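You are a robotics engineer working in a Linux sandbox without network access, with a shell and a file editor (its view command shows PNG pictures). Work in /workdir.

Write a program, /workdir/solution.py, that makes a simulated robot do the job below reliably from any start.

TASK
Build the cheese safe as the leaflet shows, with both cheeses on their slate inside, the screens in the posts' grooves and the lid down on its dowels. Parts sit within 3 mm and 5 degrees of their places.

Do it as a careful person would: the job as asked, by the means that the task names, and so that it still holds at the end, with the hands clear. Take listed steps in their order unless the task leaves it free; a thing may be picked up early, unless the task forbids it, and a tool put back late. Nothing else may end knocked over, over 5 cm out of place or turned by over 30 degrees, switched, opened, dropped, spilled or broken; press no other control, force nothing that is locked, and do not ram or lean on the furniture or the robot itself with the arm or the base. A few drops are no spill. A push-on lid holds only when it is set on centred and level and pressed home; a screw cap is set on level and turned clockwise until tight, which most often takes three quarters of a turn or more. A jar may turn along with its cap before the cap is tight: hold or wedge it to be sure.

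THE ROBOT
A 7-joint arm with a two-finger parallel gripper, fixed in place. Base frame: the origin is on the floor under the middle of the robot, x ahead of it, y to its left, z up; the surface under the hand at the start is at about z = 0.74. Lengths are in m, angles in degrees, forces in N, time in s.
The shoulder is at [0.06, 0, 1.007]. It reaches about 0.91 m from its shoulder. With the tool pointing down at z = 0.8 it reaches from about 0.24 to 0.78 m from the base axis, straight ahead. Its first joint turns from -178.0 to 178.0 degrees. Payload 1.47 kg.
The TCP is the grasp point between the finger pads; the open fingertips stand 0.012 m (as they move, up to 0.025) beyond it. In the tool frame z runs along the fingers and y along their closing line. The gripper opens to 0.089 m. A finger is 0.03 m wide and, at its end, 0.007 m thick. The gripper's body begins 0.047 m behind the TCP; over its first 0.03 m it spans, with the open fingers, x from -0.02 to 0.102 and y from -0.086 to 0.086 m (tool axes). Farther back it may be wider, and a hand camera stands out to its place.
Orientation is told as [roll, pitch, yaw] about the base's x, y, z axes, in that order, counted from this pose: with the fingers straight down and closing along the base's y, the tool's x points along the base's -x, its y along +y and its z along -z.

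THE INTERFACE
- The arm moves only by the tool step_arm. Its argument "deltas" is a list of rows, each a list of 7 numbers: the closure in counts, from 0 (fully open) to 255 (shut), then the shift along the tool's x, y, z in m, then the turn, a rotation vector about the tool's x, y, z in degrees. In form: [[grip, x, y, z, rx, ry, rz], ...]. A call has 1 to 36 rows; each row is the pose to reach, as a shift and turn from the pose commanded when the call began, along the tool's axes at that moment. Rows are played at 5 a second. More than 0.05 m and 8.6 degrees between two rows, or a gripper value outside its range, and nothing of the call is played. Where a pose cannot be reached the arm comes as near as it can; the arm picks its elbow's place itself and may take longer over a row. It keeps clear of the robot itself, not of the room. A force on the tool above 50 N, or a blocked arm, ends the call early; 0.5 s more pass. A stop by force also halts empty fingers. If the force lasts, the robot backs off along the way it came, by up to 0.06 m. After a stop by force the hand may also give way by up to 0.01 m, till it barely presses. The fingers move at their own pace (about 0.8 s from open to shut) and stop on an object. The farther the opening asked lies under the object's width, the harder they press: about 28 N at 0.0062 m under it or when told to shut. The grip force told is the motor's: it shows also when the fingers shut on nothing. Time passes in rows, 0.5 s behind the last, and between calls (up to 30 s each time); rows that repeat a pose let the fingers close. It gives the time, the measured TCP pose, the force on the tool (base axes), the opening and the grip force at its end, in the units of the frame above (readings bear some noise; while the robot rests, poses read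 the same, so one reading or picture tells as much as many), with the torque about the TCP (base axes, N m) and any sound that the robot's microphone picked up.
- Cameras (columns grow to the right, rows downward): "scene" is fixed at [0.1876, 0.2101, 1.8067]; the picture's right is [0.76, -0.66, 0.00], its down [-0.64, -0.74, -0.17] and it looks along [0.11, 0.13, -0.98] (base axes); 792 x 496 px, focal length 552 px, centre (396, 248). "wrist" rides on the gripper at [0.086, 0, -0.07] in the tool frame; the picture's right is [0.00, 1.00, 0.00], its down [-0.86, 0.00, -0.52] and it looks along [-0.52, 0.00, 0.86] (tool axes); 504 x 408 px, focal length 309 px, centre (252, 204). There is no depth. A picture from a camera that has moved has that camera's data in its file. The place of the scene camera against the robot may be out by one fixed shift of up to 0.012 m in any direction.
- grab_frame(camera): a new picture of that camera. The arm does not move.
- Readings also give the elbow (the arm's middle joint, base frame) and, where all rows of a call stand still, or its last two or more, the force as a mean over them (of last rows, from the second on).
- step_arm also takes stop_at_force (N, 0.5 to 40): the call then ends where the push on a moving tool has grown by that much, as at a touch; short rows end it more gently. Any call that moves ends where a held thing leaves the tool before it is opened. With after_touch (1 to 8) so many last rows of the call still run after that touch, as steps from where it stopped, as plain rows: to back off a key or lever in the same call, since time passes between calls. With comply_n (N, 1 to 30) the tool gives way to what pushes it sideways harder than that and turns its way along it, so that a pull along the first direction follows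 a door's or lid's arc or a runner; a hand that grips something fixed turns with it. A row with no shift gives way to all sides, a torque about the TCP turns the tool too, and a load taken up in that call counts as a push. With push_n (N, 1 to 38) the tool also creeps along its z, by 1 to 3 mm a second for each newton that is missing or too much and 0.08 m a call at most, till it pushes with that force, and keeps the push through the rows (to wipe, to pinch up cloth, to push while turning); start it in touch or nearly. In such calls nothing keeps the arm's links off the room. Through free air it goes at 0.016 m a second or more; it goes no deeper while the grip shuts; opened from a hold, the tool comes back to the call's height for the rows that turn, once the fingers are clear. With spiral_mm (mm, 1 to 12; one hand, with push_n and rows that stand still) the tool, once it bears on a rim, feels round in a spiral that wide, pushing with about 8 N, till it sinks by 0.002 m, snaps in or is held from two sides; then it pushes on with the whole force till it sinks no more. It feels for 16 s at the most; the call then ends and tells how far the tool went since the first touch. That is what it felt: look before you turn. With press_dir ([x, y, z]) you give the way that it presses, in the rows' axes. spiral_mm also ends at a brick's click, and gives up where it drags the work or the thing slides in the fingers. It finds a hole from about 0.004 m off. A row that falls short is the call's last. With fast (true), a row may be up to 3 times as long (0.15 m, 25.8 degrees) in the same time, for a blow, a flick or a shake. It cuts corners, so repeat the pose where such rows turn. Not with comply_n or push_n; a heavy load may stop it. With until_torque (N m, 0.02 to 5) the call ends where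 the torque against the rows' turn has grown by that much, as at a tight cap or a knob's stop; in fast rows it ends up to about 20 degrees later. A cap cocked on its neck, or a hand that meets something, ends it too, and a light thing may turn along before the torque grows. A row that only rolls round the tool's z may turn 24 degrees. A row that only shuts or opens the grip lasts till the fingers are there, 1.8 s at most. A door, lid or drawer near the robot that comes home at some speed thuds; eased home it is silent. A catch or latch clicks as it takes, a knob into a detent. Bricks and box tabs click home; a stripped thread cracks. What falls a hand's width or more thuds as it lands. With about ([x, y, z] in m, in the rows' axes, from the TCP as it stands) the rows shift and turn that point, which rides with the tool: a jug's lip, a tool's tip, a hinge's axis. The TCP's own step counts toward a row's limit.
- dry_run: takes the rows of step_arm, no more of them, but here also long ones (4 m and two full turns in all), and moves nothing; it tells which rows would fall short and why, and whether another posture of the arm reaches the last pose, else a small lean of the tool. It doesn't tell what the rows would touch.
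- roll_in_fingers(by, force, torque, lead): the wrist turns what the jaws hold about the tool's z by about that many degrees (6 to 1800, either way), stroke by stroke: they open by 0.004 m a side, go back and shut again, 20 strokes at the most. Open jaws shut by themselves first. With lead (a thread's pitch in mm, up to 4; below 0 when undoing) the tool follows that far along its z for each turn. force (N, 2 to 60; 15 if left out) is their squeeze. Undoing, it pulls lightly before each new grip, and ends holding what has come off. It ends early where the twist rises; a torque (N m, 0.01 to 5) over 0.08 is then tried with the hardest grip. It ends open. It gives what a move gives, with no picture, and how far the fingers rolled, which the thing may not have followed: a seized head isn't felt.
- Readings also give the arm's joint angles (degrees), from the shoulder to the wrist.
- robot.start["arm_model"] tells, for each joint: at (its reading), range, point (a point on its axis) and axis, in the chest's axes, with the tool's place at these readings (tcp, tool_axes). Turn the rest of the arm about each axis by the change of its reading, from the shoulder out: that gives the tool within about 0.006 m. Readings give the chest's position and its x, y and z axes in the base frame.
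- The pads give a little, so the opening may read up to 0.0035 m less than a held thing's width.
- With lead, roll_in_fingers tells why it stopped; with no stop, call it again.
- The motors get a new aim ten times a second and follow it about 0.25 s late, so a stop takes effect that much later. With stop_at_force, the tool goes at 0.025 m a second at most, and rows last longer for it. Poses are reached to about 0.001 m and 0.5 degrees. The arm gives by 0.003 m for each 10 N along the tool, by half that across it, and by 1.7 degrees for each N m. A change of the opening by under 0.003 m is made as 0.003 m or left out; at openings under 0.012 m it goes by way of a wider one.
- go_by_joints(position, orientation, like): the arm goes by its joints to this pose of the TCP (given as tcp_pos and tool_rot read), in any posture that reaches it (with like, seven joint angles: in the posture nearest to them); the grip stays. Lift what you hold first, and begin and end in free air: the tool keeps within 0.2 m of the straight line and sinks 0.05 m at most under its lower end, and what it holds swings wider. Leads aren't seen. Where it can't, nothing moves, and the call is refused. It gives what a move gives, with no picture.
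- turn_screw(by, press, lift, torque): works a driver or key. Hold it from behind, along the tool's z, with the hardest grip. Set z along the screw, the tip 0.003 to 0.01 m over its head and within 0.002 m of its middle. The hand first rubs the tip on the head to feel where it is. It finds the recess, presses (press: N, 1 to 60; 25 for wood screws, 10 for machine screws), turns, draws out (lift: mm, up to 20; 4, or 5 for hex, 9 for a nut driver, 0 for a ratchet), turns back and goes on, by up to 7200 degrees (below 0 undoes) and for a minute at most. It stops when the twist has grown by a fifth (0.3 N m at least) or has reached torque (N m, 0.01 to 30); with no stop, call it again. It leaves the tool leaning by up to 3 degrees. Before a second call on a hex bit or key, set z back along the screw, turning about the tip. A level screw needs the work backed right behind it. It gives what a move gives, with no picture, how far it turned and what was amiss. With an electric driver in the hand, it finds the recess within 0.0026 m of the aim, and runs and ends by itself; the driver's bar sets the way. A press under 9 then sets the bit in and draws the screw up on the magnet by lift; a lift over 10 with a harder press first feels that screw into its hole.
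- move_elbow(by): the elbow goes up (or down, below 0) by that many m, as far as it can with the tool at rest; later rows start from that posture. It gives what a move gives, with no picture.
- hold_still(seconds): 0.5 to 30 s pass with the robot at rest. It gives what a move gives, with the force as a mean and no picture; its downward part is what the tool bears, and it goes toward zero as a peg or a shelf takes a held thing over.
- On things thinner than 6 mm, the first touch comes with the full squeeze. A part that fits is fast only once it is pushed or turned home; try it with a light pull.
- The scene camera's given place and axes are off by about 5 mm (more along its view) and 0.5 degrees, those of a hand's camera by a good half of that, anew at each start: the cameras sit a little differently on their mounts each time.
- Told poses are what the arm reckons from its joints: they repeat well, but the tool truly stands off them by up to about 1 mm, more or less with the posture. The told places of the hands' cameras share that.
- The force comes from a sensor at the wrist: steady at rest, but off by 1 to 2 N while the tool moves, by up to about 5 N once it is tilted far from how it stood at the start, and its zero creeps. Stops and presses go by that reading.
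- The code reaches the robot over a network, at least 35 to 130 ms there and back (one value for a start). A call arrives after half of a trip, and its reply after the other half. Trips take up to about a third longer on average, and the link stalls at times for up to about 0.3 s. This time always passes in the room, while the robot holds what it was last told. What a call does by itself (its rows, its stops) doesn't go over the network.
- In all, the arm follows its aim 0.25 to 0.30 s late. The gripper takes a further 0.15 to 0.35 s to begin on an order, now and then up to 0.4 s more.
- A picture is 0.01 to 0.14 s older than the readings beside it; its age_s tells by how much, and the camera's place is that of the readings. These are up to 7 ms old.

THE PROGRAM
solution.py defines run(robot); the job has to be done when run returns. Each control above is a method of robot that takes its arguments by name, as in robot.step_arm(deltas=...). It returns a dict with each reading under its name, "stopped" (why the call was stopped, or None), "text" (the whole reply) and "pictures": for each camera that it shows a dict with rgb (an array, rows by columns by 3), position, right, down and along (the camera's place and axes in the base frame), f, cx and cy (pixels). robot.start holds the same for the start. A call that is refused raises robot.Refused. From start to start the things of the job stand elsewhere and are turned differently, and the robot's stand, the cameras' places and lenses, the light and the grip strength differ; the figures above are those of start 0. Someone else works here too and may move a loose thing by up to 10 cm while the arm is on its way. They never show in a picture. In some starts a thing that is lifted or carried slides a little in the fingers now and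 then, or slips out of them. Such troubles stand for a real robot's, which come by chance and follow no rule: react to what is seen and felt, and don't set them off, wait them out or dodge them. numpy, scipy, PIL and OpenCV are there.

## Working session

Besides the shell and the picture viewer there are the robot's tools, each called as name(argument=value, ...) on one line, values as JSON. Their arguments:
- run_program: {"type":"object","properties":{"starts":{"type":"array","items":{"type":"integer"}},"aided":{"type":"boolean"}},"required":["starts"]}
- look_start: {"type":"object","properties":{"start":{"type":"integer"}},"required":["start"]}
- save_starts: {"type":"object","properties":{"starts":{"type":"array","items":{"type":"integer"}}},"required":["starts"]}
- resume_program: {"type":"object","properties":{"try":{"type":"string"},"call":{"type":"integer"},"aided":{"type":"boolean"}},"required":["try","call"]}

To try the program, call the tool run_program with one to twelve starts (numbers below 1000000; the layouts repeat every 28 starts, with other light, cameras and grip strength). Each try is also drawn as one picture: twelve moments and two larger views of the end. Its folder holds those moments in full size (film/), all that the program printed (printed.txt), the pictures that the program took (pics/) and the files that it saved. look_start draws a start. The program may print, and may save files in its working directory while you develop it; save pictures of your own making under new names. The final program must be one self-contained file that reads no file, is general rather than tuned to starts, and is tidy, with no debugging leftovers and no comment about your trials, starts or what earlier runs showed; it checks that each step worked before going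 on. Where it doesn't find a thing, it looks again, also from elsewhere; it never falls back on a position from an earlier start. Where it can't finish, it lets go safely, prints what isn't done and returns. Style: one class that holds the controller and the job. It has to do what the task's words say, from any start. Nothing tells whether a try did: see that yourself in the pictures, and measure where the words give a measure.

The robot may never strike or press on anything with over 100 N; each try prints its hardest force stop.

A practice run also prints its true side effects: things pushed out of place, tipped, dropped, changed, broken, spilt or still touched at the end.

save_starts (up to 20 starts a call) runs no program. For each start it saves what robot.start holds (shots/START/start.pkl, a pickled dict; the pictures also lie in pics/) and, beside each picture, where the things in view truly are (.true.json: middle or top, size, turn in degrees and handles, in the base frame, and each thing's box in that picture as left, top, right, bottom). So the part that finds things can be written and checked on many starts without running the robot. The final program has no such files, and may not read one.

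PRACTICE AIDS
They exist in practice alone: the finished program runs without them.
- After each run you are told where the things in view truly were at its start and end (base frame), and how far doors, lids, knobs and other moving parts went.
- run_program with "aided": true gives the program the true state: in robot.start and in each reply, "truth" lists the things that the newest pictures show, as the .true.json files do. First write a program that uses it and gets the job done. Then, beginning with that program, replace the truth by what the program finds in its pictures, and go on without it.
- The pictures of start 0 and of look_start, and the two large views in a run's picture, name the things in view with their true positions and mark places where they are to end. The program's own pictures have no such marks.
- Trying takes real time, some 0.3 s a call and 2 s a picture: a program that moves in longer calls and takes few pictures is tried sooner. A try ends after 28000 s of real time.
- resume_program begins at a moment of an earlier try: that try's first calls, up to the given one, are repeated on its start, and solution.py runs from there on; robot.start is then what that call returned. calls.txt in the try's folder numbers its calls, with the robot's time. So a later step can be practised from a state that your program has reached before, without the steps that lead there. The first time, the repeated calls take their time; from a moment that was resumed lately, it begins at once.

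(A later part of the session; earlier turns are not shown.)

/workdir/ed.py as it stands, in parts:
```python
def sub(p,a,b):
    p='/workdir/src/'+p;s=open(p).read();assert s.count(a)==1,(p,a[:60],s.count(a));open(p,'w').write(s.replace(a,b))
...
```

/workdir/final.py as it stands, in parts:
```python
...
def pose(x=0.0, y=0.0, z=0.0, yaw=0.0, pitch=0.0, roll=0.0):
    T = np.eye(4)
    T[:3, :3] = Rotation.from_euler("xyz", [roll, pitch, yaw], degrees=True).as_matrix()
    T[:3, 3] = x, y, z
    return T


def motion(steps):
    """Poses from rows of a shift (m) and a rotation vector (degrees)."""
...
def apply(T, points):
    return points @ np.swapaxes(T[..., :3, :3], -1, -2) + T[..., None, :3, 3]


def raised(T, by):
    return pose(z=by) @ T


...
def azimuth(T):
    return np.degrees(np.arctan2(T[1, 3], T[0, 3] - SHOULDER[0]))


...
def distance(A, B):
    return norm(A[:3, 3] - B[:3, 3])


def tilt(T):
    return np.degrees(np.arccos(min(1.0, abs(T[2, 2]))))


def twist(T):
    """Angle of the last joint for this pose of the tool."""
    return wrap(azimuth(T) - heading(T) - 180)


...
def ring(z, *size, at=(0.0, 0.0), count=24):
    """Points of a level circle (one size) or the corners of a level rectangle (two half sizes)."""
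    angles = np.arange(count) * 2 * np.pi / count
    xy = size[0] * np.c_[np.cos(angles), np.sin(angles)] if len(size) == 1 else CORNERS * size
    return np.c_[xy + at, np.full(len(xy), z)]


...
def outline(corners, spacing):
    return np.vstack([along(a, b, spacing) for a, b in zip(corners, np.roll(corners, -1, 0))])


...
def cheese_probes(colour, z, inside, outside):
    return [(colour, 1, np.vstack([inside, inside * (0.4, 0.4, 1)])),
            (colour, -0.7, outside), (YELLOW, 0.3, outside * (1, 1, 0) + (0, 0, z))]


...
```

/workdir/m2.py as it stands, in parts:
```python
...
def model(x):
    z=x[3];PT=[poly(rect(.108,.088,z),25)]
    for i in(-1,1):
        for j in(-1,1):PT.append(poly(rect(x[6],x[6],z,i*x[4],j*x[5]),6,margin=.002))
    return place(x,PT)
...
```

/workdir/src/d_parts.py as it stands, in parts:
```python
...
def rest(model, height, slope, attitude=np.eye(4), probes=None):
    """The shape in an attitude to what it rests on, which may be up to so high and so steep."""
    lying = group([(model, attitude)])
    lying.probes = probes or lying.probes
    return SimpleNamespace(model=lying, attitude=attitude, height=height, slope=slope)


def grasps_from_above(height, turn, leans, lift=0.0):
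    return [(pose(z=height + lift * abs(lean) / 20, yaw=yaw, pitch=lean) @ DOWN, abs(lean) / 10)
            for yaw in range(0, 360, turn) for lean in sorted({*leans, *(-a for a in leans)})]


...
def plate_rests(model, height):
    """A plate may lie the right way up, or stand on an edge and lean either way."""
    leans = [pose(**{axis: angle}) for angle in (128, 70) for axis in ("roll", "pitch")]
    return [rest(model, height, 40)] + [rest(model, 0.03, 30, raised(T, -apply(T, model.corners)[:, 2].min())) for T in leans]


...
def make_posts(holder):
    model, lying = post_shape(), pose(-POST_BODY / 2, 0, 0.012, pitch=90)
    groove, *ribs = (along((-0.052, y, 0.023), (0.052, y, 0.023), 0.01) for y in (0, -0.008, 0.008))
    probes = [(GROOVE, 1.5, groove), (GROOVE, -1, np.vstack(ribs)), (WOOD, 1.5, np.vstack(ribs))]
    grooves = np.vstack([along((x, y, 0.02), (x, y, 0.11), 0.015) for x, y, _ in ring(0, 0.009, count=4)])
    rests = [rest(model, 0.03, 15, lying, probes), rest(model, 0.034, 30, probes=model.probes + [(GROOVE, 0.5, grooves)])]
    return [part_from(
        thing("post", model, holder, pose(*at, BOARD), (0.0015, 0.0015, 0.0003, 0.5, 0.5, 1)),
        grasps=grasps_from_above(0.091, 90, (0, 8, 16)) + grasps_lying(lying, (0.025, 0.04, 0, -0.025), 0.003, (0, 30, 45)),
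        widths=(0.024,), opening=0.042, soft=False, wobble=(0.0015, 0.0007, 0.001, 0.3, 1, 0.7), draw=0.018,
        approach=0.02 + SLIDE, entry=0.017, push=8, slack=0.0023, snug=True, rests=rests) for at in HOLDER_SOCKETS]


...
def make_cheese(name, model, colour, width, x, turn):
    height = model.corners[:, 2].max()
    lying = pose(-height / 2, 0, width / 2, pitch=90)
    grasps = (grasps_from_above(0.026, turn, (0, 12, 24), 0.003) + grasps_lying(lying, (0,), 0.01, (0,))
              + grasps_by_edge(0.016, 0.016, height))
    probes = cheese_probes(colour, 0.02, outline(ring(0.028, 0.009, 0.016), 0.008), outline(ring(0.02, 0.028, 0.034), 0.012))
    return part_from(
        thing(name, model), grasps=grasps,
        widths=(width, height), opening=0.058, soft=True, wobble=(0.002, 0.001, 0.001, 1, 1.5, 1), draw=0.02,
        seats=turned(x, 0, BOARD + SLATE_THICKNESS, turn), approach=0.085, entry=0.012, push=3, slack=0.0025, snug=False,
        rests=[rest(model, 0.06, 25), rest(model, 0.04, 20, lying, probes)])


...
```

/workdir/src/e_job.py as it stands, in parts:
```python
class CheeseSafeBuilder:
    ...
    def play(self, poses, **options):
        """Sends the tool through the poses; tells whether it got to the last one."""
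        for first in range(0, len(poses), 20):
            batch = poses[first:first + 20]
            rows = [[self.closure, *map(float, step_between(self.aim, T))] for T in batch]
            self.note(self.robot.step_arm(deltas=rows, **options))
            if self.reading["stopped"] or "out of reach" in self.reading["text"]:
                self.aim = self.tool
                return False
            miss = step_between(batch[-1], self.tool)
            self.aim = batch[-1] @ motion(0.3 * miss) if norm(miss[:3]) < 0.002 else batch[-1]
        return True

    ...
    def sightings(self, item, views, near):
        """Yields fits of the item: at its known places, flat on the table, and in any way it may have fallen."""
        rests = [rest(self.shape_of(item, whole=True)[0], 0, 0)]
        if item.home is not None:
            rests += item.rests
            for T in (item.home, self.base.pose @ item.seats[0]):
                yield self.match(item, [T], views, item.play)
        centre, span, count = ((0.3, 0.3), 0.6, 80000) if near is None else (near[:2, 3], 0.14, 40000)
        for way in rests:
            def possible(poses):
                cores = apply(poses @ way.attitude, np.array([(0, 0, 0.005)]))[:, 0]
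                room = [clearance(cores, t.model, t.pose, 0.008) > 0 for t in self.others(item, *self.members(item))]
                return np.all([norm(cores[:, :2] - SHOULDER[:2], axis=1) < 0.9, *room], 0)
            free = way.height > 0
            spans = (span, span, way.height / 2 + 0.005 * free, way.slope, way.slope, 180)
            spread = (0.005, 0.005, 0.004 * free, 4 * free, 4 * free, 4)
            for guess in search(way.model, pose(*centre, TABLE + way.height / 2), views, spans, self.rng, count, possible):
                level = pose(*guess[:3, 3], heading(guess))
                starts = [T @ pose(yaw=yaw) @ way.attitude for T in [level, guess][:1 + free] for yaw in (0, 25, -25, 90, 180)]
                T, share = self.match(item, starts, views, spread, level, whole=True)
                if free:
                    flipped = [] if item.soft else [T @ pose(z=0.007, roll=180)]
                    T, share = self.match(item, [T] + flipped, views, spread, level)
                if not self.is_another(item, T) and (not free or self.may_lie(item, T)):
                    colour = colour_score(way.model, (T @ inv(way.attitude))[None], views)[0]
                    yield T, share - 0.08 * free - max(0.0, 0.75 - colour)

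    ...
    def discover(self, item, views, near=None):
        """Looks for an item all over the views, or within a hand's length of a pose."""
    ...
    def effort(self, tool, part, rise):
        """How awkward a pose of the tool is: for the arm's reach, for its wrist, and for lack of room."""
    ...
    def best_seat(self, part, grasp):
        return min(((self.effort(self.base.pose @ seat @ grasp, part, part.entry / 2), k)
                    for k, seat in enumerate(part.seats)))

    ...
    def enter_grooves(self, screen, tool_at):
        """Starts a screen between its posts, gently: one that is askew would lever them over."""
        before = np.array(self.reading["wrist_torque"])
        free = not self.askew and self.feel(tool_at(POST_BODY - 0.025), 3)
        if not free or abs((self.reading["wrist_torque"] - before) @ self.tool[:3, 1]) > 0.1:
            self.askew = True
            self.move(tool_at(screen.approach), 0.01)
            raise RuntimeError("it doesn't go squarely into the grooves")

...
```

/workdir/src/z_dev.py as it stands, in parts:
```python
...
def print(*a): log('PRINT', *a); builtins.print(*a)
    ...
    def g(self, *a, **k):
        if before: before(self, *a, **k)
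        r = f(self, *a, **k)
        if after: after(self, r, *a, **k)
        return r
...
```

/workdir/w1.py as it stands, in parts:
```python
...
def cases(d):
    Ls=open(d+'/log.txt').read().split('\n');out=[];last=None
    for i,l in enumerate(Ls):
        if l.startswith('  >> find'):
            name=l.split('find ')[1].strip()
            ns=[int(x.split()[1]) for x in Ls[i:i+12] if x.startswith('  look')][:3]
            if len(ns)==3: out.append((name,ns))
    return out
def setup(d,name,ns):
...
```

```bash
cd /workdir && cat w1.py | head -40; sed -n 235,470p runs/045_start7/log.txt | grep -v "    match" | cut -c1-200; sed -n 215,290p runs/045_start10/log.txt | grep -v "    match" | cut -c1-200
```

```text
"""offline: replay every find() of the given runs"""
from rp import *
import re
def cases(d):
    Ls=open(d+'/log.txt').read().split('\n');out=[];last=None
    for i,l in enumerate(Ls):
        if l.startswith('  >> find'):
            name=l.split('find ')[1].strip()
            ns=[int(x.split()[1]) for x in Ls[i:i+12] if x.startswith('  look')][:3]
            if len(ns)==3: out.append((name,ns))
    return out
def setup(d,name,ns):
    vs=[L(d,n) for n in ns];b=builder()
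    first=next(n for n in range(1,30) if all(T is not None for _,T in rec(d,n)['things']))
    restore(b,L(d,first));order=list(b.posts);b.assign_seats();restore(b,vs[0])
    centre=(vs[1].tool@pose(-0.07))
    it=min((t for t in b.things if t.name==name),key=lambda t:norm((t.pose-centre)[:2,3]))
    for p in b.parts:
        if distance(p.pose,p.home)>0.012: p.carrier=None
    return b,it,vs
def err(b,it,T,vs):
    mid=lambda i,T:apply(T,((i.model.corners.min(0)+i.model.corners.max(0))/2)[None])[0]
    ts=[t for t in truths(vs,it.name) if all(norm(mid(o,o.pose)-t['centre'])>.006 for o in b.others(it) if o.name==it.name)]
    if not ts: return None,None
    t=min(ts,key=lambda t:norm(mid(it,T)-t['centre']))
    return ((mid(it,T)-t['centre'])*1000).round(1),t
if __name__=='__main__':
  verbose='-v' in sys.argv
  for d in runs(*[a for a in sys.argv[1:] if a[0]!='-']):
    seen=[]
    for name,ns in cases(d):
        b,it,vs=setup(d,name,ns)
        e,t=err(b,it,it.pose,vs)
        if t and any(norm(np.subtract(t['centre'],c))<.004 for c in seen): continue
        if t: seen.append(t['centre'])
        print(d[-11:],name,ns,t and (t['centre'],t['tilt'],t['yaw']),'from',e)
        t0=time.time()
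        if verbose:
            for T,q in b.sightings(it,vs,it.pose):
                print(f'     q={q:.2f} col={colour_score(it.model,T[None],vs)[0]:.2f} tilt {tilt(T):.0f} low {apply(T,it.model.corners)[:,2].min():.3f}',err(b,it,T,vs)[0])
  CHECK 3 post True [-0.1 -0.5  0.1  0.   0.1  0.8]
  CHECK 3 post True [ 0.6  0.7  0.6 -0.   0.   0.1]
  CHECK 3 slate True [ 1.1  0.6  0.   0.   0.  -0.2]
== round cheese t 284.5 call 155
  grasp at [ 0.  0. 26.] tilt 0 skew 0 lean 0 effort 0.05 seat 0.38 stretch 0.287
  unwind [ 85.  22. -42.  92.  16.] -> [ 17. -45.   0. 141.   0.]
  look 50 call 160 t=293.9 z=0.837 r=0.363 tw=41 tilt=0 J3=13 open=0.0584 gf=0.0
  look 51 call 163 t=297.9 z=0.766 r=0.364 tw=41 tilt=0 J3=12 open=0.0584 gf=0.1
  grip 0.0454 -> 0.0452 0.0 F [-0.2, 0.0, 0.0]
  grip 0.0418 -> 0.0436 5.0 F [-0.2, 0.1, -0.2]
  stop stopped in row 16: the held thing left the tool; the commanded pose is now the measured one {} short [ -89.4 -136.2   -0.7    0.1   -0.1  -10.9] F [0.3, 0.3, 0.2] open 0.0409 t 305.8 call 167
PRINT round cheese: the arm was stopped (stopped in row 16: the held thing left the tool; the commanded pose is now the measured one); trying again
  STATE 167
  let go; in base [  23.7 -150.8  184.4]
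  grip 0.0580 -> 0.0581 0.1 F [-0.1, 0.1, 0.1]
  look 52 call 172 t=312.6 z=1.110 r=0.531 tw=0 tilt=28 J3=27 open=0.0581 gf=0.0
  >> find round cheese
  look 53 call 175 t=316.0 z=1.109 r=0.438 tw=-0 tilt=28 J3=16 open=0.0888 gf=0.1
  look 54 call 178 t=320.9 z=1.006 r=0.471 tw=-92 tilt=0 J3=12 open=0.0888 gf=0.1
  look 55 call 182 t=329.0 z=1.006 r=0.471 tw=92 tilt=0 J3=7 open=0.0888 gf=0.1
    discover round cheese True ([0.42, 0.285, 0.754], 39, 40, '| vs truth [-0.6 -0.1  0.8] yaw -44.8 tilt 52')
  grasp at [ 0.  0. 30.] tilt 24 skew 0 lean 25 effort 2.13 seat 5.92 stretch 0.508
  look 56 call 186 t=348.3 z=0.840 r=0.499 tw=-75 tilt=25 J3=12 open=0.0581 gf=0.0
  look 57 call 189 t=352.2 z=0.776 r=0.474 tw=-74 tilt=25 J3=12 open=0.0581 gf=0.1
    NOT confirmed round cheese [0.89]
PRINT round cheese: it has moved; trying again
  STATE 189
  let go; in base [  37.9 -198.6   13.9]
  grip 0.0580 -> 0.0581 0.0 F [0.1, 0.2, -0.5]
  look 58 call 193 t=358.7 z=1.109 r=0.532 tw=0 tilt=28 J3=24 open=0.0581 gf=0.0
  >> find round cheese
  look 59 call 196 t=362.5 z=1.111 r=0.421 tw=-0 tilt=28 J3=9 open=0.0888 gf=0.0
  look 60 call 198 t=366.6 z=0.980 r=0.454 tw=-91 tilt=0 J3=2 open=0.0888 gf=0.0
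  look 61 call 201 t=373.7 z=0.980 r=0.454 tw=91 tilt=0 J3=0 open=0.0888 gf=0.1
    discover round cheese True ([0.419, 0.287, 0.752], -18, 34, '| vs truth [-0.7 -0.1  0.4] yaw -12.0 tilt 52')
  grasp at [ 0.  0. 28.] tilt 12 skew 0 lean 23 effort 0.54 seat 1.70 stretch 0.493
  look 62 call 204 t=387.2 z=0.844 r=0.487 tw=120 tilt=24 J3=1 open=0.0581 gf=0.0
  look 63 call 207 t=391.1 z=0.775 r=0.473 tw=122 tilt=23 J3=1 open=0.0581 gf=0.1
    NOT confirmed round cheese [0.74]
PRINT round cheese: it has moved; trying again
  STATE 207
  let go; in base [  37.5 -199.3   12.5]
  grip 0.0580 -> 0.0581 0.2 F [-0.2, 0.3, -0.4]
  look 64 call 212 t=400.1 z=1.111 r=0.531 tw=-0 tilt=28 J3=4 open=0.0581 gf=0.1
  >> find round cheese
  look 65 call 214 t=403.0 z=1.110 r=0.420 tw=-0 tilt=28 J3=-4 open=0.0888 gf=0.1
  look 66 call 216 t=407.0 z=0.980 r=0.453 tw=-91 tilt=0 J3=-17 open=0.0888 gf=0.1
  look 67 call 219 t=414.1 z=0.980 r=0.453 tw=91 tilt=0 J3=-15 open=0.0888 gf=0.0
    discover round cheese True ([0.423, 0.308, 0.772], -99, 64, '| vs truth [-1.1 -0.8  0.1] yaw -2.8 tilt 52')
  grasp at [-12.   0.  16.] tilt 90 skew 0 lean 26 effort 0.73 seat 234.12 stretch 0.308
  look 68 call 222 t=430.2 z=0.846 r=0.459 tw=138 tilt=26 J3=-12 open=0.0581 gf=0.1
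  look 69 call 225 t=434.1 z=0.776 r=0.461 tw=138 tilt=26 J3=-12 open=0.0581 gf=0.1
    NOT confirmed round cheese [0.4]
PRINT round cheese: it has moved; trying again
  STATE 225
  let go; in base [  42.9 -180.1   31.9]
  grip 0.0580 -> 0.0581 0.1 F [-0.2, 0.1, -0.1]
  unwind [ 54.   1. -16. 144.  50.] -> [ 30. -12.  25. 115.   8.]
  look 70 call 231 t=443.9 z=1.110 r=0.531 tw=-0 tilt=28 J3=25 open=0.0581 gf=0.1
  >> find round cheese
  look 71 call 234 t=447.5 z=1.109 r=0.435 tw=-0 tilt=28 J3=13 open=0.0888 gf=0.0
  look 72 call 236 t=451.4 z=0.981 r=0.468 tw=-92 tilt=0 J3=8 open=0.0888 gf=0.1
  look 73 call 239 t=458.6 z=0.980 r=0.468 tw=92 tilt=0 J3=3 open=0.0888 gf=0.0
    discover round cheese True ([0.42, 0.285, 0.754], 41, 39, '| vs truth [-0.6 -0.1  0.7] yaw -42.9 tilt 52')
  grasp at [ 0.  0. 30.] tilt 24 skew 0 lean 18 effort 0.79 seat 35.48 stretch 0.434
  look 74 call 242 t=474.4 z=0.845 r=0.467 tw=154 tilt=18 J3=10 open=0.0581 gf=0.1
  look 75 call 245 t=478.4 z=0.776 r=0.474 tw=151 tilt=18 J3=3 open=0.0581 gf=0.0
    NOT confirmed round cheese [0.64]
PRINT round cheese: it has moved; trying again
  STATE 245
  let go; in base [  38.3 -199.9   13.7]
  grip 0.0580 -> 0.0581 0.1 F [-0.2, 0.3, -0.3]
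  look 76 call 250 t=487.9 z=1.110 r=0.532 tw=0 tilt=28 J3=4 open=0.0581 gf=0.0
  >> find round cheese
  look 77 call 252 t=490.9 z=1.110 r=0.420 tw=-0 tilt=28 J3=-4 open=0.0888 gf=0.1
  look 78 call 254 t=494.8 z=0.980 r=0.454 tw=-91 tilt=0 J3=-17 open=0.0888 gf=0.1
  look 79 call 257 t=501.9 z=0.980 r=0.455 tw=91 tilt=0 J3=-15 open=0.0888 gf=0.0
    discover round cheese True ([0.42, 0.285, 0.753], 50, 40, '| vs truth [-0.6  0.   0.4] yaw -33.6 tilt 52')
  grasp at [ 0.  0. 30.] tilt 24 skew 0 lean 30 effort 5.84 seat 35.48 stretch 0.529
  look 80 call 260 t=518.0 z=0.838 r=0.507 tw=94 tilt=30 J3=-12 open=0.0581 gf=0.1
    NOT confirmed round cheese [0.89]
  >> find round cheese
  look 81 call 263 t=523.5 z=1.110 r=0.420 tw=0 tilt=28 J3=-20 open=0.0888 gf=0.2
  look 82 call 265 t=527.4 z=0.980 r=0.452 tw=-91 tilt=0 J3=-52 open=0.0888 gf=0.0
  unwind [101.  -6. -52. 119.  -5.] -> [  6. -28.  19. 129.  14.]
  look 83 call 269 t=535.1 z=0.980 r=0.452 tw=91 tilt=0 J3=43 open=0.0888 gf=0.2
    discover round cheese True ([0.42, 0.282, 0.759], 85, 64, '| vs truth [-0.8  0.5  0.7] yaw 1.1 tilt 52')
  grasp at [-12.   0.  16.] tilt 90 skew 0 lean 26 effort 0.23 seat 234.12 stretch 0.315
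  unwind [-15.  -5.  43. 119.   4.] -> [ 11. -27.  23. 127.  16.]
  look 84 call 274 t=552.1 z=0.846 r=0.460 tw=-46 tilt=26 J3=8 open=0.0581 gf=0.1
  look 85 call 277 t=556.3 z=0.776 r=0.462 tw=-45 tilt=26 J3=12 open=0.0581 gf=0.0
  grip 0.0454 -> 0.0449 0.0 F [-0.2, 0.0, 0.0]
  grip 0.0418 -> 0.0419 0.1 F [-0.2, 0.0, 0.0]
PRINT round cheese: the fingers didn't get it; trying again
  STATE 279
  let go; in base [  36.8 -204.2   18.9]
  grip 0.0580 -> 0.0581 0.1 F [0.0, 0.1, -0.1]
  look 86 call 283 t=565.0 z=1.111 r=0.531 tw=0 tilt=28 J3=30 open=0.0581 gf=0.0
  >> find round cheese
  look 87 call 286 t=568.9 z=1.110 r=0.417 tw=-0 tilt=28 J3=15 open=0.0888 gf=0.1
  look 88 call 288 t=572.8 z=0.980 r=0.450 tw=-91 tilt=0 J3=10 open=0.0888 gf=0.1
  look 89 call 291 t=579.9 z=0.981 r=0.450 tw=91 tilt=0 J3=8 open=0.0888 gf=0.0
    discover round cheese True ([0.417, 0.268, 0.74], -139, 0, '| vs truth [-0.1  0.2  0.5] yaw 32.1 tilt 0')
  grasp at [ 0.  0. 26.] tilt 0 skew 0 lean 0 effort 0.02 seat 0.39 stretch 0.370
  look 90 call 294 t=587.0 z=0.836 r=0.446 tw=26 tilt=0 J3=11 open=0.0581 gf=0.1
  look 91 call 297 t=590.9 z=0.766 r=0.446 tw=26 tilt=0 J3=10 open=0.0581 gf=0.1
  grip 0.0454 -> 0.0449 0.0 F [-0.1, 0.1, -0.3]
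  grip 0.0418 -> 0.0436 4.2 F [-0.1, 0.1, -0.1]
  look 92 call 303 t=600.1 z=0.877 r=0.549 tw=57 tilt=0 J3=21 open=0.0436 gf=4.3
  look 45 call 145 t=286.3 z=0.836 r=0.306 tw=46 tilt=0 J3=-37 open=0.0576 gf=0.0
  look 46 call 148 t=290.6 z=0.766 r=0.306 tw=46 tilt=0 J3=-44 open=0.0576 gf=0.0
  grip 0.0454 -> 0.0456 0.0 F [-0.2, 0.1, -0.2]
  grip 0.0418 -> 0.0436 4.2 F [-0.2, 0.3, 0.2]
  stop stopped in row 13: the held thing left the tool; the commanded pose is now the measured one {} short [-101.8  -80.4   -0.6   -0.     0.3    4. ] F [-0.4, 0.3, -0.5] open 0.0416 t 299.8 call 153
PRINT round cheese: the arm was stopped (stopped in row 13: the held thing left the tool; the commanded pose is now the measured one); trying again
  STATE 153
  let go; in base [-145.2   72.8  184.6]
  grip 0.0580 -> 0.0576 0.1 F [0.0, 0.3, -0.3]
  look 47 call 157 t=306.8 z=1.110 r=0.416 tw=-0 tilt=28 J3=-19 open=0.0576 gf=0.0
  >> find round cheese
  look 48 call 159 t=309.6 z=1.110 r=0.359 tw=0 tilt=28 J3=-20 open=0.0884 gf=0.0
  look 49 call 163 t=316.0 z=1.006 r=0.384 tw=-90 tilt=0 J3=-45 open=0.0884 gf=0.0
  unwind [ 88. -27. -45. 128. -20.] -> [ 14. -40.   0. 139.   0.]
  look 50 call 168 t=324.7 z=1.006 r=0.384 tw=89 tilt=0 J3=21 open=0.0884 gf=0.0
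    discover round cheese True ([0.383, 0.083, 0.756], -153, 53, '| vs truth [-0.5 -0.4  0.8] yaw -1.0 tilt 53')
  grasp at [-12.   0.  16.] tilt 90 skew 0 lean 38 effort 0.50 seat 245.11 stretch 0.420
  look 51 call 172 t=343.9 z=0.845 r=0.331 tw=-14 tilt=38 J3=12 open=0.0576 gf=0.0
  look 52 call 175 t=348.5 z=0.776 r=0.331 tw=-14 tilt=38 J3=11 open=0.0576 gf=0.0
  grip 0.0454 -> 0.0456 0.0 F [-0.2, 0.0, 0.2]
  grip 0.0418 -> 0.042 0.4 F [-0.3, -0.1, 0.0]
PRINT round cheese: the fingers didn't get it; trying again
  STATE 177
  let go; in base [-186.8  143.5   16.5]
  grip 0.0580 -> 0.0576 0.0 F [-0.1, 0.1, 0.0]
  look 53 call 181 t=358.6 z=1.110 r=0.416 tw=0 tilt=28 J3=20 open=0.0576 gf=0.1
  >> find round cheese
  look 54 call 184 t=363.1 z=1.109 r=0.360 tw=-0 tilt=28 J3=3 open=0.0888 gf=0.0
  look 55 call 186 t=367.2 z=0.980 r=0.335 tw=-88 tilt=0 J3=-11 open=0.0888 gf=0.1
  look 56 call 189 t=374.6 z=0.980 r=0.335 tw=88 tilt=0 J3=8 open=0.0888 gf=0.0
    discover round cheese True ([0.394, 0.088, 0.74], -64, 0, '| vs truth [ 0.1 -0.3  0.5] yaw -4.9 tilt 0')
  grasp at [ 0.  0. 26.] tilt 0 skew 0 lean 0 effort 0.07 seat 0.54 stretch 0.270
  look 57 call 192 t=382.0 z=0.836 r=0.345 tw=48 tilt=0 J3=9 open=0.0576 gf=0.0
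  look 58 call 195 t=386.2 z=0.766 r=0.345 tw=48 tilt=0 J3=9 open=0.0576 gf=0.0
  grip 0.0454 -> 0.0456 0.0 F [0.1, 0.6, 0.1]
  grip 0.0418 -> 0.0436 4.0 F [0.0, 0.4, 0.2]
  look 59 call 202 t=399.8 z=0.877 r=0.452 tw=-88 tilt=0 J3=9 open=0.0436 gf=3.7
    HELD round cheese True [  1.    0.9 -26.6] tilt 0.4 foot z 0.1106 T [-0.08, -0.05, 0.0]
  look 60 call 205 t=404.4 z=0.805 r=0.451 tw=-88 tilt=1 J3=9 open=0.0436 gf=4.4
    HELD round cheese True [  0.9   0.8 -26.4] tilt 0.6 foot z 0.0384 T [-0.04, -0.01, 0.0]
  stop stopped in row 2: the force on the tool changed by as much as was asked; the commanded pose now lies on the row's line, as far along as the tool got {'stop_at_force': 3} short [ 0.2 -0.2  7.1  
  let go; in base [-38.3  -0.3  25.6]
  grip 0.0580 -> 0.0584 0.0 F [-0.3, 0.7, -0.3]
  look 61 call 210 t=410.6 z=0.863 r=0.451 tw=-88 tilt=1 J3=10 open=0.0584 gf=0.1
  CHECK 1 round cheese True [-0.2 -0.2  0.   0.   0.  -0.1]
  look 62 call 212 t=414.9 z=1.110 r=0.417 tw=0 tilt=28 J3=19 open=0.0888 gf=0.0
  look 63 call 214 t=419.1 z=0.980 r=0.449 tw=-91 tilt=0 J3=16 open=0.0888 gf=0.0
```

```bash
cd /workdir && cp -r src src_v5 && python - <<'E'
from ed import *
sub('e_job.py','''            self.aim = batch[-1] @ motion(0.3 * miss) if norm(miss[:3]) < 0.002 else batch[-1]
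''','''            at_rest = distance([self.aim, *batch][-2], batch[-1]) < 0.004
            self.aim = batch[-1] @ motion(miss * at_rest * (0.3 if norm(miss[:3]) < 0.0012 else 0.7))
''')
sub('e_job.py','''        """Sends the tool through the poses; tells whether it got to the last one."""
''','''        """Sends the tool through the poses; tells whether it got to the last one.

        Rows count from the commanded pose, which isn't told: self.aim is kept in step with it by the readings.
        """
''')
sub('e_job.py','@ self.tool[:3, 1]) > 0.1:','@ self.tool[:3, 1]) > 0.15:')
sub('d_parts.py','entry=0.017, push=8, slack=0.0023','entry=0.017, push=11, slack=0.0023')
sub('e_job.py','''                starts = [T @ pose(yaw=yaw) @ way.attitude for T in [level, guess][:1 + free] for yaw in (0, 25, -25, 90, 180)]
''','''                yaws = range(0, 360, 30) if free and item.soft else (0, 25, -25, 90, 180)
                starts = [T @ pose(yaw=yaw) @ way.attitude for T in [level, guess][:1 + free] for yaw in yaws]
''')
sub('d_parts.py','''    probes = cheese_probes(colour, 0.02, outline(ring(0.028, 0.009, 0.016), 0.008), outline(ring(0.02, 0.028, 0.034), 0.012))
''','''    probes = cheese_probes(colour, 0.02, outline(ring(0.028, 0.009, 0.016), 0.008), outline(ring(0.02, 0.028, 0.034), 0.012))
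    on_chamfer = grounded(model, pose(pitch=52) @ pose(z=-height / 2))
''')
sub('d_parts.py','''rest(model, 0.04, 20, lying, probes)])''','''rest(model, 0.04, 20, lying, probes), rest(model, 0.03, 10, on_chamfer, probes)])''')
sub('d_parts.py','''[rest(model, 0.03, 30, raised(T, -apply(T, model.corners)[:, 2].min())) for T in leans]''','''[rest(model, 0.03, 30, grounded(model, T)) for T in leans]''')
sub('d_parts.py','''def grasps_from_above(''','''def grounded(model, attitude):
    return raised(attitude, -apply(attitude, model.corners)[:, 2].min())


def grasps_from_above(''')
E
./build.sh; cat rp.py | head -30; python w5.py 045_start7:53 045_start7:59 045_start7:65 045_start7:71 045_start7:77 045_start7:81 045_start10:48 045_start7:87 045_start10:54
```

```text
1514 final.py
"""offline replay helpers"""
import pickle,glob,time,sys,os
exec(''.join(open(f).read() for f in sorted(glob.glob('/workdir/src/[a-e]_*.py'))))
np.set_printoptions(precision=2,suppress=True,linewidth=190)
NAMES = {'base': 'cheese safe base', 'post holder': 'post holder', 'screen rack': 'screen holder', 'post': 'grooved post', 'slate': 'cheese slate', 'lid': 'cheese safe lid'}
def builder():
    b=CheeseSafeBuilder(SimpleNamespace(start=dict(tool_rot=[0,0,0],tcp_pos=[.3,.3,1],opening=.08)));b.calibrated=True;return b
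def rec(d,n): return pickle.load(open(f'{d}/L{n:03d}.pkl','rb'))
def count(d): return len(glob.glob(d+'/L*.pkl'))
def L(d,n,corr=None):
    o=rec(d,n);r=o['reading'];a=r['tool_rot']
    pic=dict(o['pictures']['wrist'],rgb=cv2.imread(f'{d}/L{n:03d}.png')[...,::-1].copy())
    v=make_view(pic,pose(*r['tcp_pos'],a[2],a[1],a[0])@DOWN,r['opening'],rec(d,count(d))['corr'] if corr is None else corr)
    v.rgb,v.o,v.truth,v.reading=pic['rgb'],o,o['truth'],r
    return v
def restore(b,v):
    left=list(b.things)
    for name,T in v.o['things']:
        t=next(t for t in left if t.name==name);left=[u for u in left if u is not t];t.pose=T
    b.tool=b.aim=v.tool;b.reading=v.reading
def tpose(t):
    z=t['centre'][2]-0.058 if t['name']=='grooved post' else t['foot_top_z'][0]
    return pose(*t['centre'][:2],z,t['yaw'])
def truths(vs,name):
    out=[]
    for v in vs:
        for t in v.truth:
            if t['name']==NAMES.get(name,name) and not any(norm(np.subtract(t['centre'],u['centre']))<.003 for u in out): out.append(t)
    return out
def mm(A,B,sym=180):
045_start7 round cheese [53, 54, 55] True [-0.6  0.4  0.3] tilt 54 52 18s
   grasp [-12.   0.  16.] tilt 90 skew 0 lean 36 effort 0.7 room 18.8 back 68.7 seat 234.1 False 3s
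045_start7 round cheese [59, 60, 61] True [-0.6  0.4  0.5] tilt 53 52 17s
   grasp [-12.   0.  16.] tilt 90 skew 0 lean 38 effort 0.6 room 22.2 back 66.0 seat 234.1 False 3s
045_start7 round cheese [65, 66, 67] True [-0.8  0.3  0.3] tilt 53 52 17s
   grasp [-12.   0.  16.] tilt 90 skew 0 lean 37 effort 0.6 room 21.4 back 66.4 seat 234.1 False 3s
045_start7 round cheese [71, 72, 73] True [-0.6  0.3  0.5] tilt 53 52 17s
   grasp [-12.   0.  16.] tilt 90 skew 0 lean 38 effort 0.6 room 23.0 back 66.1 seat 234.1 False 3s
045_start7 round cheese [77, 78, 79] True [-0.6  0.4  0.3] tilt 53 52 18s
   grasp [-12.   0.  16.] tilt 90 skew 0 lean 37 effort 0.6 room 20.6 back 67.0 seat 234.1 False 3s
045_start7 round cheese [81, 82, 83] True [-0.7  0.3  0.1] tilt 53 52 18s
   grasp [-12.   0.  16.] tilt 90 skew 0 lean 37 effort 0.6 room 20.9 back 66.6 seat 234.1 False 3s
045_start10 round cheese [48, 49, 50] True [-0.5 -0.4  0.8] tilt 53 53 11s
   grasp [-12.   0.  16.] tilt 90 skew 0 lean 38 effort 0.5 room 14.8 back 37.1 seat 245.1 False 2s
045_start7 round cheese [87, 88, 89] True [-0.1  0.2  0.5] tilt 0 0 1s
   grasp [ 0.  0. 26.] tilt 0 skew 0 lean 0 effort 0.0 room 14.9 back 66.0 seat 0.4 False 1s
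045_start10 round cheese [54, 55, 56] True [ 0.1 -0.3  0.5] tilt 0 0 1s
   grasp [ 0.  0. 26.] tilt 0 skew 0 lean 0 effort 0.1 room 19.1 back 45.4 seat 0.5 False 2s
```

```bash
cd /workdir && cat > /tmp/o.py <<'E'
import sys; sys.path.insert(0,'/workdir')
from w1 import *
for r,n in (('045_start7',53),('045_start10',48)):
    d='runs/'+r
    name,ns=min(cases(d),key=lambda c:abs(c[1][0]-n))
    b,it,vs=setup(d,name,ns)
    b.things=[t for t in b.things if t is it or t.pose[2,3]<0.89]
    ok=b.discover(it,vs,it.pose); print(it.pose.round(3), azimuth(it.pose))
    b.aim=b.tool=vs[-1].tool
    o=sorted([(c+b.effort(it.pose@g,it,.01),round(tilt(g)),round(tilt(it.pose@g)),round(twist(it.pose@g)),round(b.best_seat(it,g)[0],1),(g[:3,3]*1000).round().tolist()) for g,c in it.grasps])
    for x in o[:10]: print(x)
E
python /tmp/o.py
```

```text
[[ 0.08 -0.99  0.09  0.42]
 [ 0.59  0.12  0.8   0.28]
 [-0.8  -0.01  0.59  0.76]
 [ 0.    0.    0.    1.  ]] 38.17101567489312
(np.float64(2.7185617851598645), 90, 36, -44, np.float64(234.1), [-12.0, 0.0, 16.0])
(np.float64(4.226105725181425), 90, 36, 136, np.float64(255.6), [-12.0, 0.0, 16.0])
(np.float64(17.442410922324036), 90, 36, 45, np.float64(235.5), [-12.0, 0.0, 16.0])
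(np.float64(17.940513941316603), 90, 36, -135, np.float64(235.8), [-12.0, 0.0, 16.0])
(np.float64(24.695344674045053), 90, 44, 45, np.float64(239.7), [-12.0, 0.0, 16.0])
(np.float64(25.19344769303762), 90, 44, -135, np.float64(240.4), [-12.0, 0.0, 16.0])
(np.float64(26.490394964740418), 90, 43, 45, np.float64(240.8), [-12.0, 0.0, 16.0])
(np.float64(26.988497983732984), 90, 43, -135, np.float64(238.7), [-12.0, 0.0, 16.0])
(np.float64(39.146575947924774), 24, 30, 137, np.float64(35.5), [0.0, 0.0, 30.0])
(np.float64(40.02447373946298), 12, 42, 137, np.float64(1.7), [0.0, 0.0, 28.0])
[[-0.58  0.45 -0.68  0.38]
 [-0.2  -0.89 -0.42  0.08]
 [-0.79 -0.11  0.6   0.76]
 [ 0.    0.    0.    1.  ]] 14.43284403817369
(np.float64(3.4998169654344378), 90, 38, -13, np.float64(245.1), [-12.0, 0.0, 16.0])
(np.float64(19.63905609023817), 90, 38, 72, np.float64(234.5), [-12.0, 0.0, 16.0])
(np.float64(20.189604796014464), 90, 38, -108, np.float64(234.8), [-12.0, 0.0, 16.0])
(np.float64(22.734873563490275), 90, 38, 167, np.float64(236.5), [-12.0, 0.0, 16.0])
(np.float64(25.609143688225654), 90, 48, 72, np.float64(241.3), [-12.0, 0.0, 16.0])
(np.float64(25.808241538089234), 90, 48, -108, np.float64(235.5), [-12.0, 0.0, 16.0])
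(np.float64(30.128770550561335), 24, 29, -14, np.float64(37.3), [0.0, 0.0, 30.0])
(np.float64(34.88178289404172), 0, 53, -14, np.float64(0.5), [0.0, 0.0, 26.0])
(np.float64(35.69975614507991), 12, 41, -14, np.float64(1.8), [0.0, 0.0, 28.0])
(np.float64(37.251317190216), 24, 48, 37, np.float64(37.3), [0.0, 0.0, 30.0])
```

```bash
cd /workdir && awk 'length>120{print FILENAME":"FNR": "$0}' src/[a-e]_*.py; python -m pyflakes final.py 2>&1 | head
```

```text
src/b_shapes.py:135:     walls = [block(WOOD, RACK_FLOOR, RACK_TOP, 0.045, 0.0084 if abs(y) > 0.06 else 0.0167, at=(0, y)) for y in RACK_WALLS]
src/b_shapes.py:144:         board_probes(0.068, 0.047, SLATE_THICKNESS, GREY, 0.006) + [(WOOD, 0.7, along((0, 0, 0.02), (0, 0, 0.07), 0.01))])
src/b_shapes.py:160:     return shape([(ORANGE, section(0, 0.018), section(0.003, 0.0205), section(0.0222, 0.0207), section(0.0252, 0.0187))],
src/b_shapes.py:170:             (GREEN, 1.5, outline(ring(0.012, 0.067, 0.047), 0.02)), (WOOD, 1, outline(ring(0.010, 0.081, 0.061), 0.02))],
src/c_vision.py:38:     darker = cv2.morphologyEx(features[..., 2], cv2.MORPH_BLACKHAT, cv2.getStructuringElement(cv2.MORPH_ELLIPSE, (13, 13)))
src/d_parts.py:64:     return [(pose(z=thickness / 2, yaw=yaw) @ pose(x, out - depth, roll=-90) @ pose(pitch=lean) @ pose(yaw=flip) @ DOWN, 5 + 20 * abs(x))
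src/d_parts.py:66:             for x in sorted({k * max(0.0, aside - 0.028) for k in (-1, 0, 1)}) for lean in (0, -25, 25) for flip in (0, 180)]
src/d_parts.py:76:     return [(about_tips(0, pitch=lean) @ pose(z=-back), about_tips(back, roll=skew), 2 + abs(lean) / 20 + 200 * back + (skew / 14) ** 2)
src/d_parts.py:114:     rests = [rest(model, 0.03, 15, lying, probes), rest(model, 0.034, 30, probes=model.probes + [(GROOVE, 0.5, grooves)])]
src/d_parts.py:117:         grasps=grasps_from_above(0.091, 90, (0, 8, 16)) + grasps_lying(lying, (0.025, 0.04, 0, -0.025), 0.003, (0, 30, 45)),
src/d_parts.py:125:         thing("slate", model), grasps=grasps_from_above(0.067, 90, (0, 15)) + grasps_by_edge(0.068, 0.047, SLATE_THICKNESS),
src/d_parts.py:126:         widths=(0.018, SLATE_THICKNESS), opening=0.045, soft=False, wobble=(0.002, 0.001, 0.001, 0.7, 1.5, 3), draw=0.02,
src/d_parts.py:136:     probes = cheese_probes(colour, 0.02, outline(ring(0.028, 0.009, 0.016), 0.008), outline(ring(0.02, 0.028, 0.034), 0.012))
src/d_parts.py:141:         seats=turned(x, 0, BOARD + SLATE_THICKNESS, turn), approach=0.085, entry=0.012, push=3, slack=0.0025, snug=False,
src/d_parts.py:153:         rests=[rest(model, 0.04, 35), rest(model, 0.15, 75, flat, board_probes(half, SCREEN_HEIGHT / 2, 0.003, GREEN, 0.008))])
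src/d_parts.py:159:         thing("lid", model), grasps=grasps_from_above(0.045, 30, (0, 8, 16, 24, 32), 0.003) + grasps_by_edge(0.108, 0.088, 0.01),
src/d_parts.py:161:         seats=turned(0, 0, BOARD + POST_BODY, 180), approach=0.02 + SLIDE, entry=0.017, push=12, slack=0.0023, snug=True,
src/e_job.py:207:             for guess in search(way.model, pose(*centre, TABLE + way.height / 2), views, spans, self.rng, count, possible):
src/e_job.py:290:         self.correction, self.base.pose, used = camera_correction(self.base.model, self.base.pose, earlier + views, self.rng)
src/e_job.py:337:         if not (self.confirm(self.base, views, (0.005, 0.005, 0, 0, 0, 2)) or self.discover(self.base, views, self.base.pose)):
src/e_job.py:384:                 rated(grasp @ change, skew, cost + more) for change, skew, more in makeshifts() for grasp, cost in part.grasps
src/e_job.py:487:         stand, grasp, _ = min(((spot @ pose(yaw=yaw) @ attitude, grasp, cost) for attitude, grasp, cost in screen.regrips
src/e_job.py:517:                     for spot in self.open_spots() for roll in range(-120, 121, 30)), key=lambda T: self.effort(T, part, 0.05))
src/e_job.py:556:             by_base = [clearance(at_height(T, TABLE)[None, :3, 3], self.base.model, self.base.pose)[0] < 0.025 for T in poses]
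src/e_job.py:628:         part.done = not part.lost and norm(off[:3]) < (0.002 if len(views) == 1 else part.tolerance) and norm(off[3:]) < 3.5
python3.13: No module named pyflakes
```

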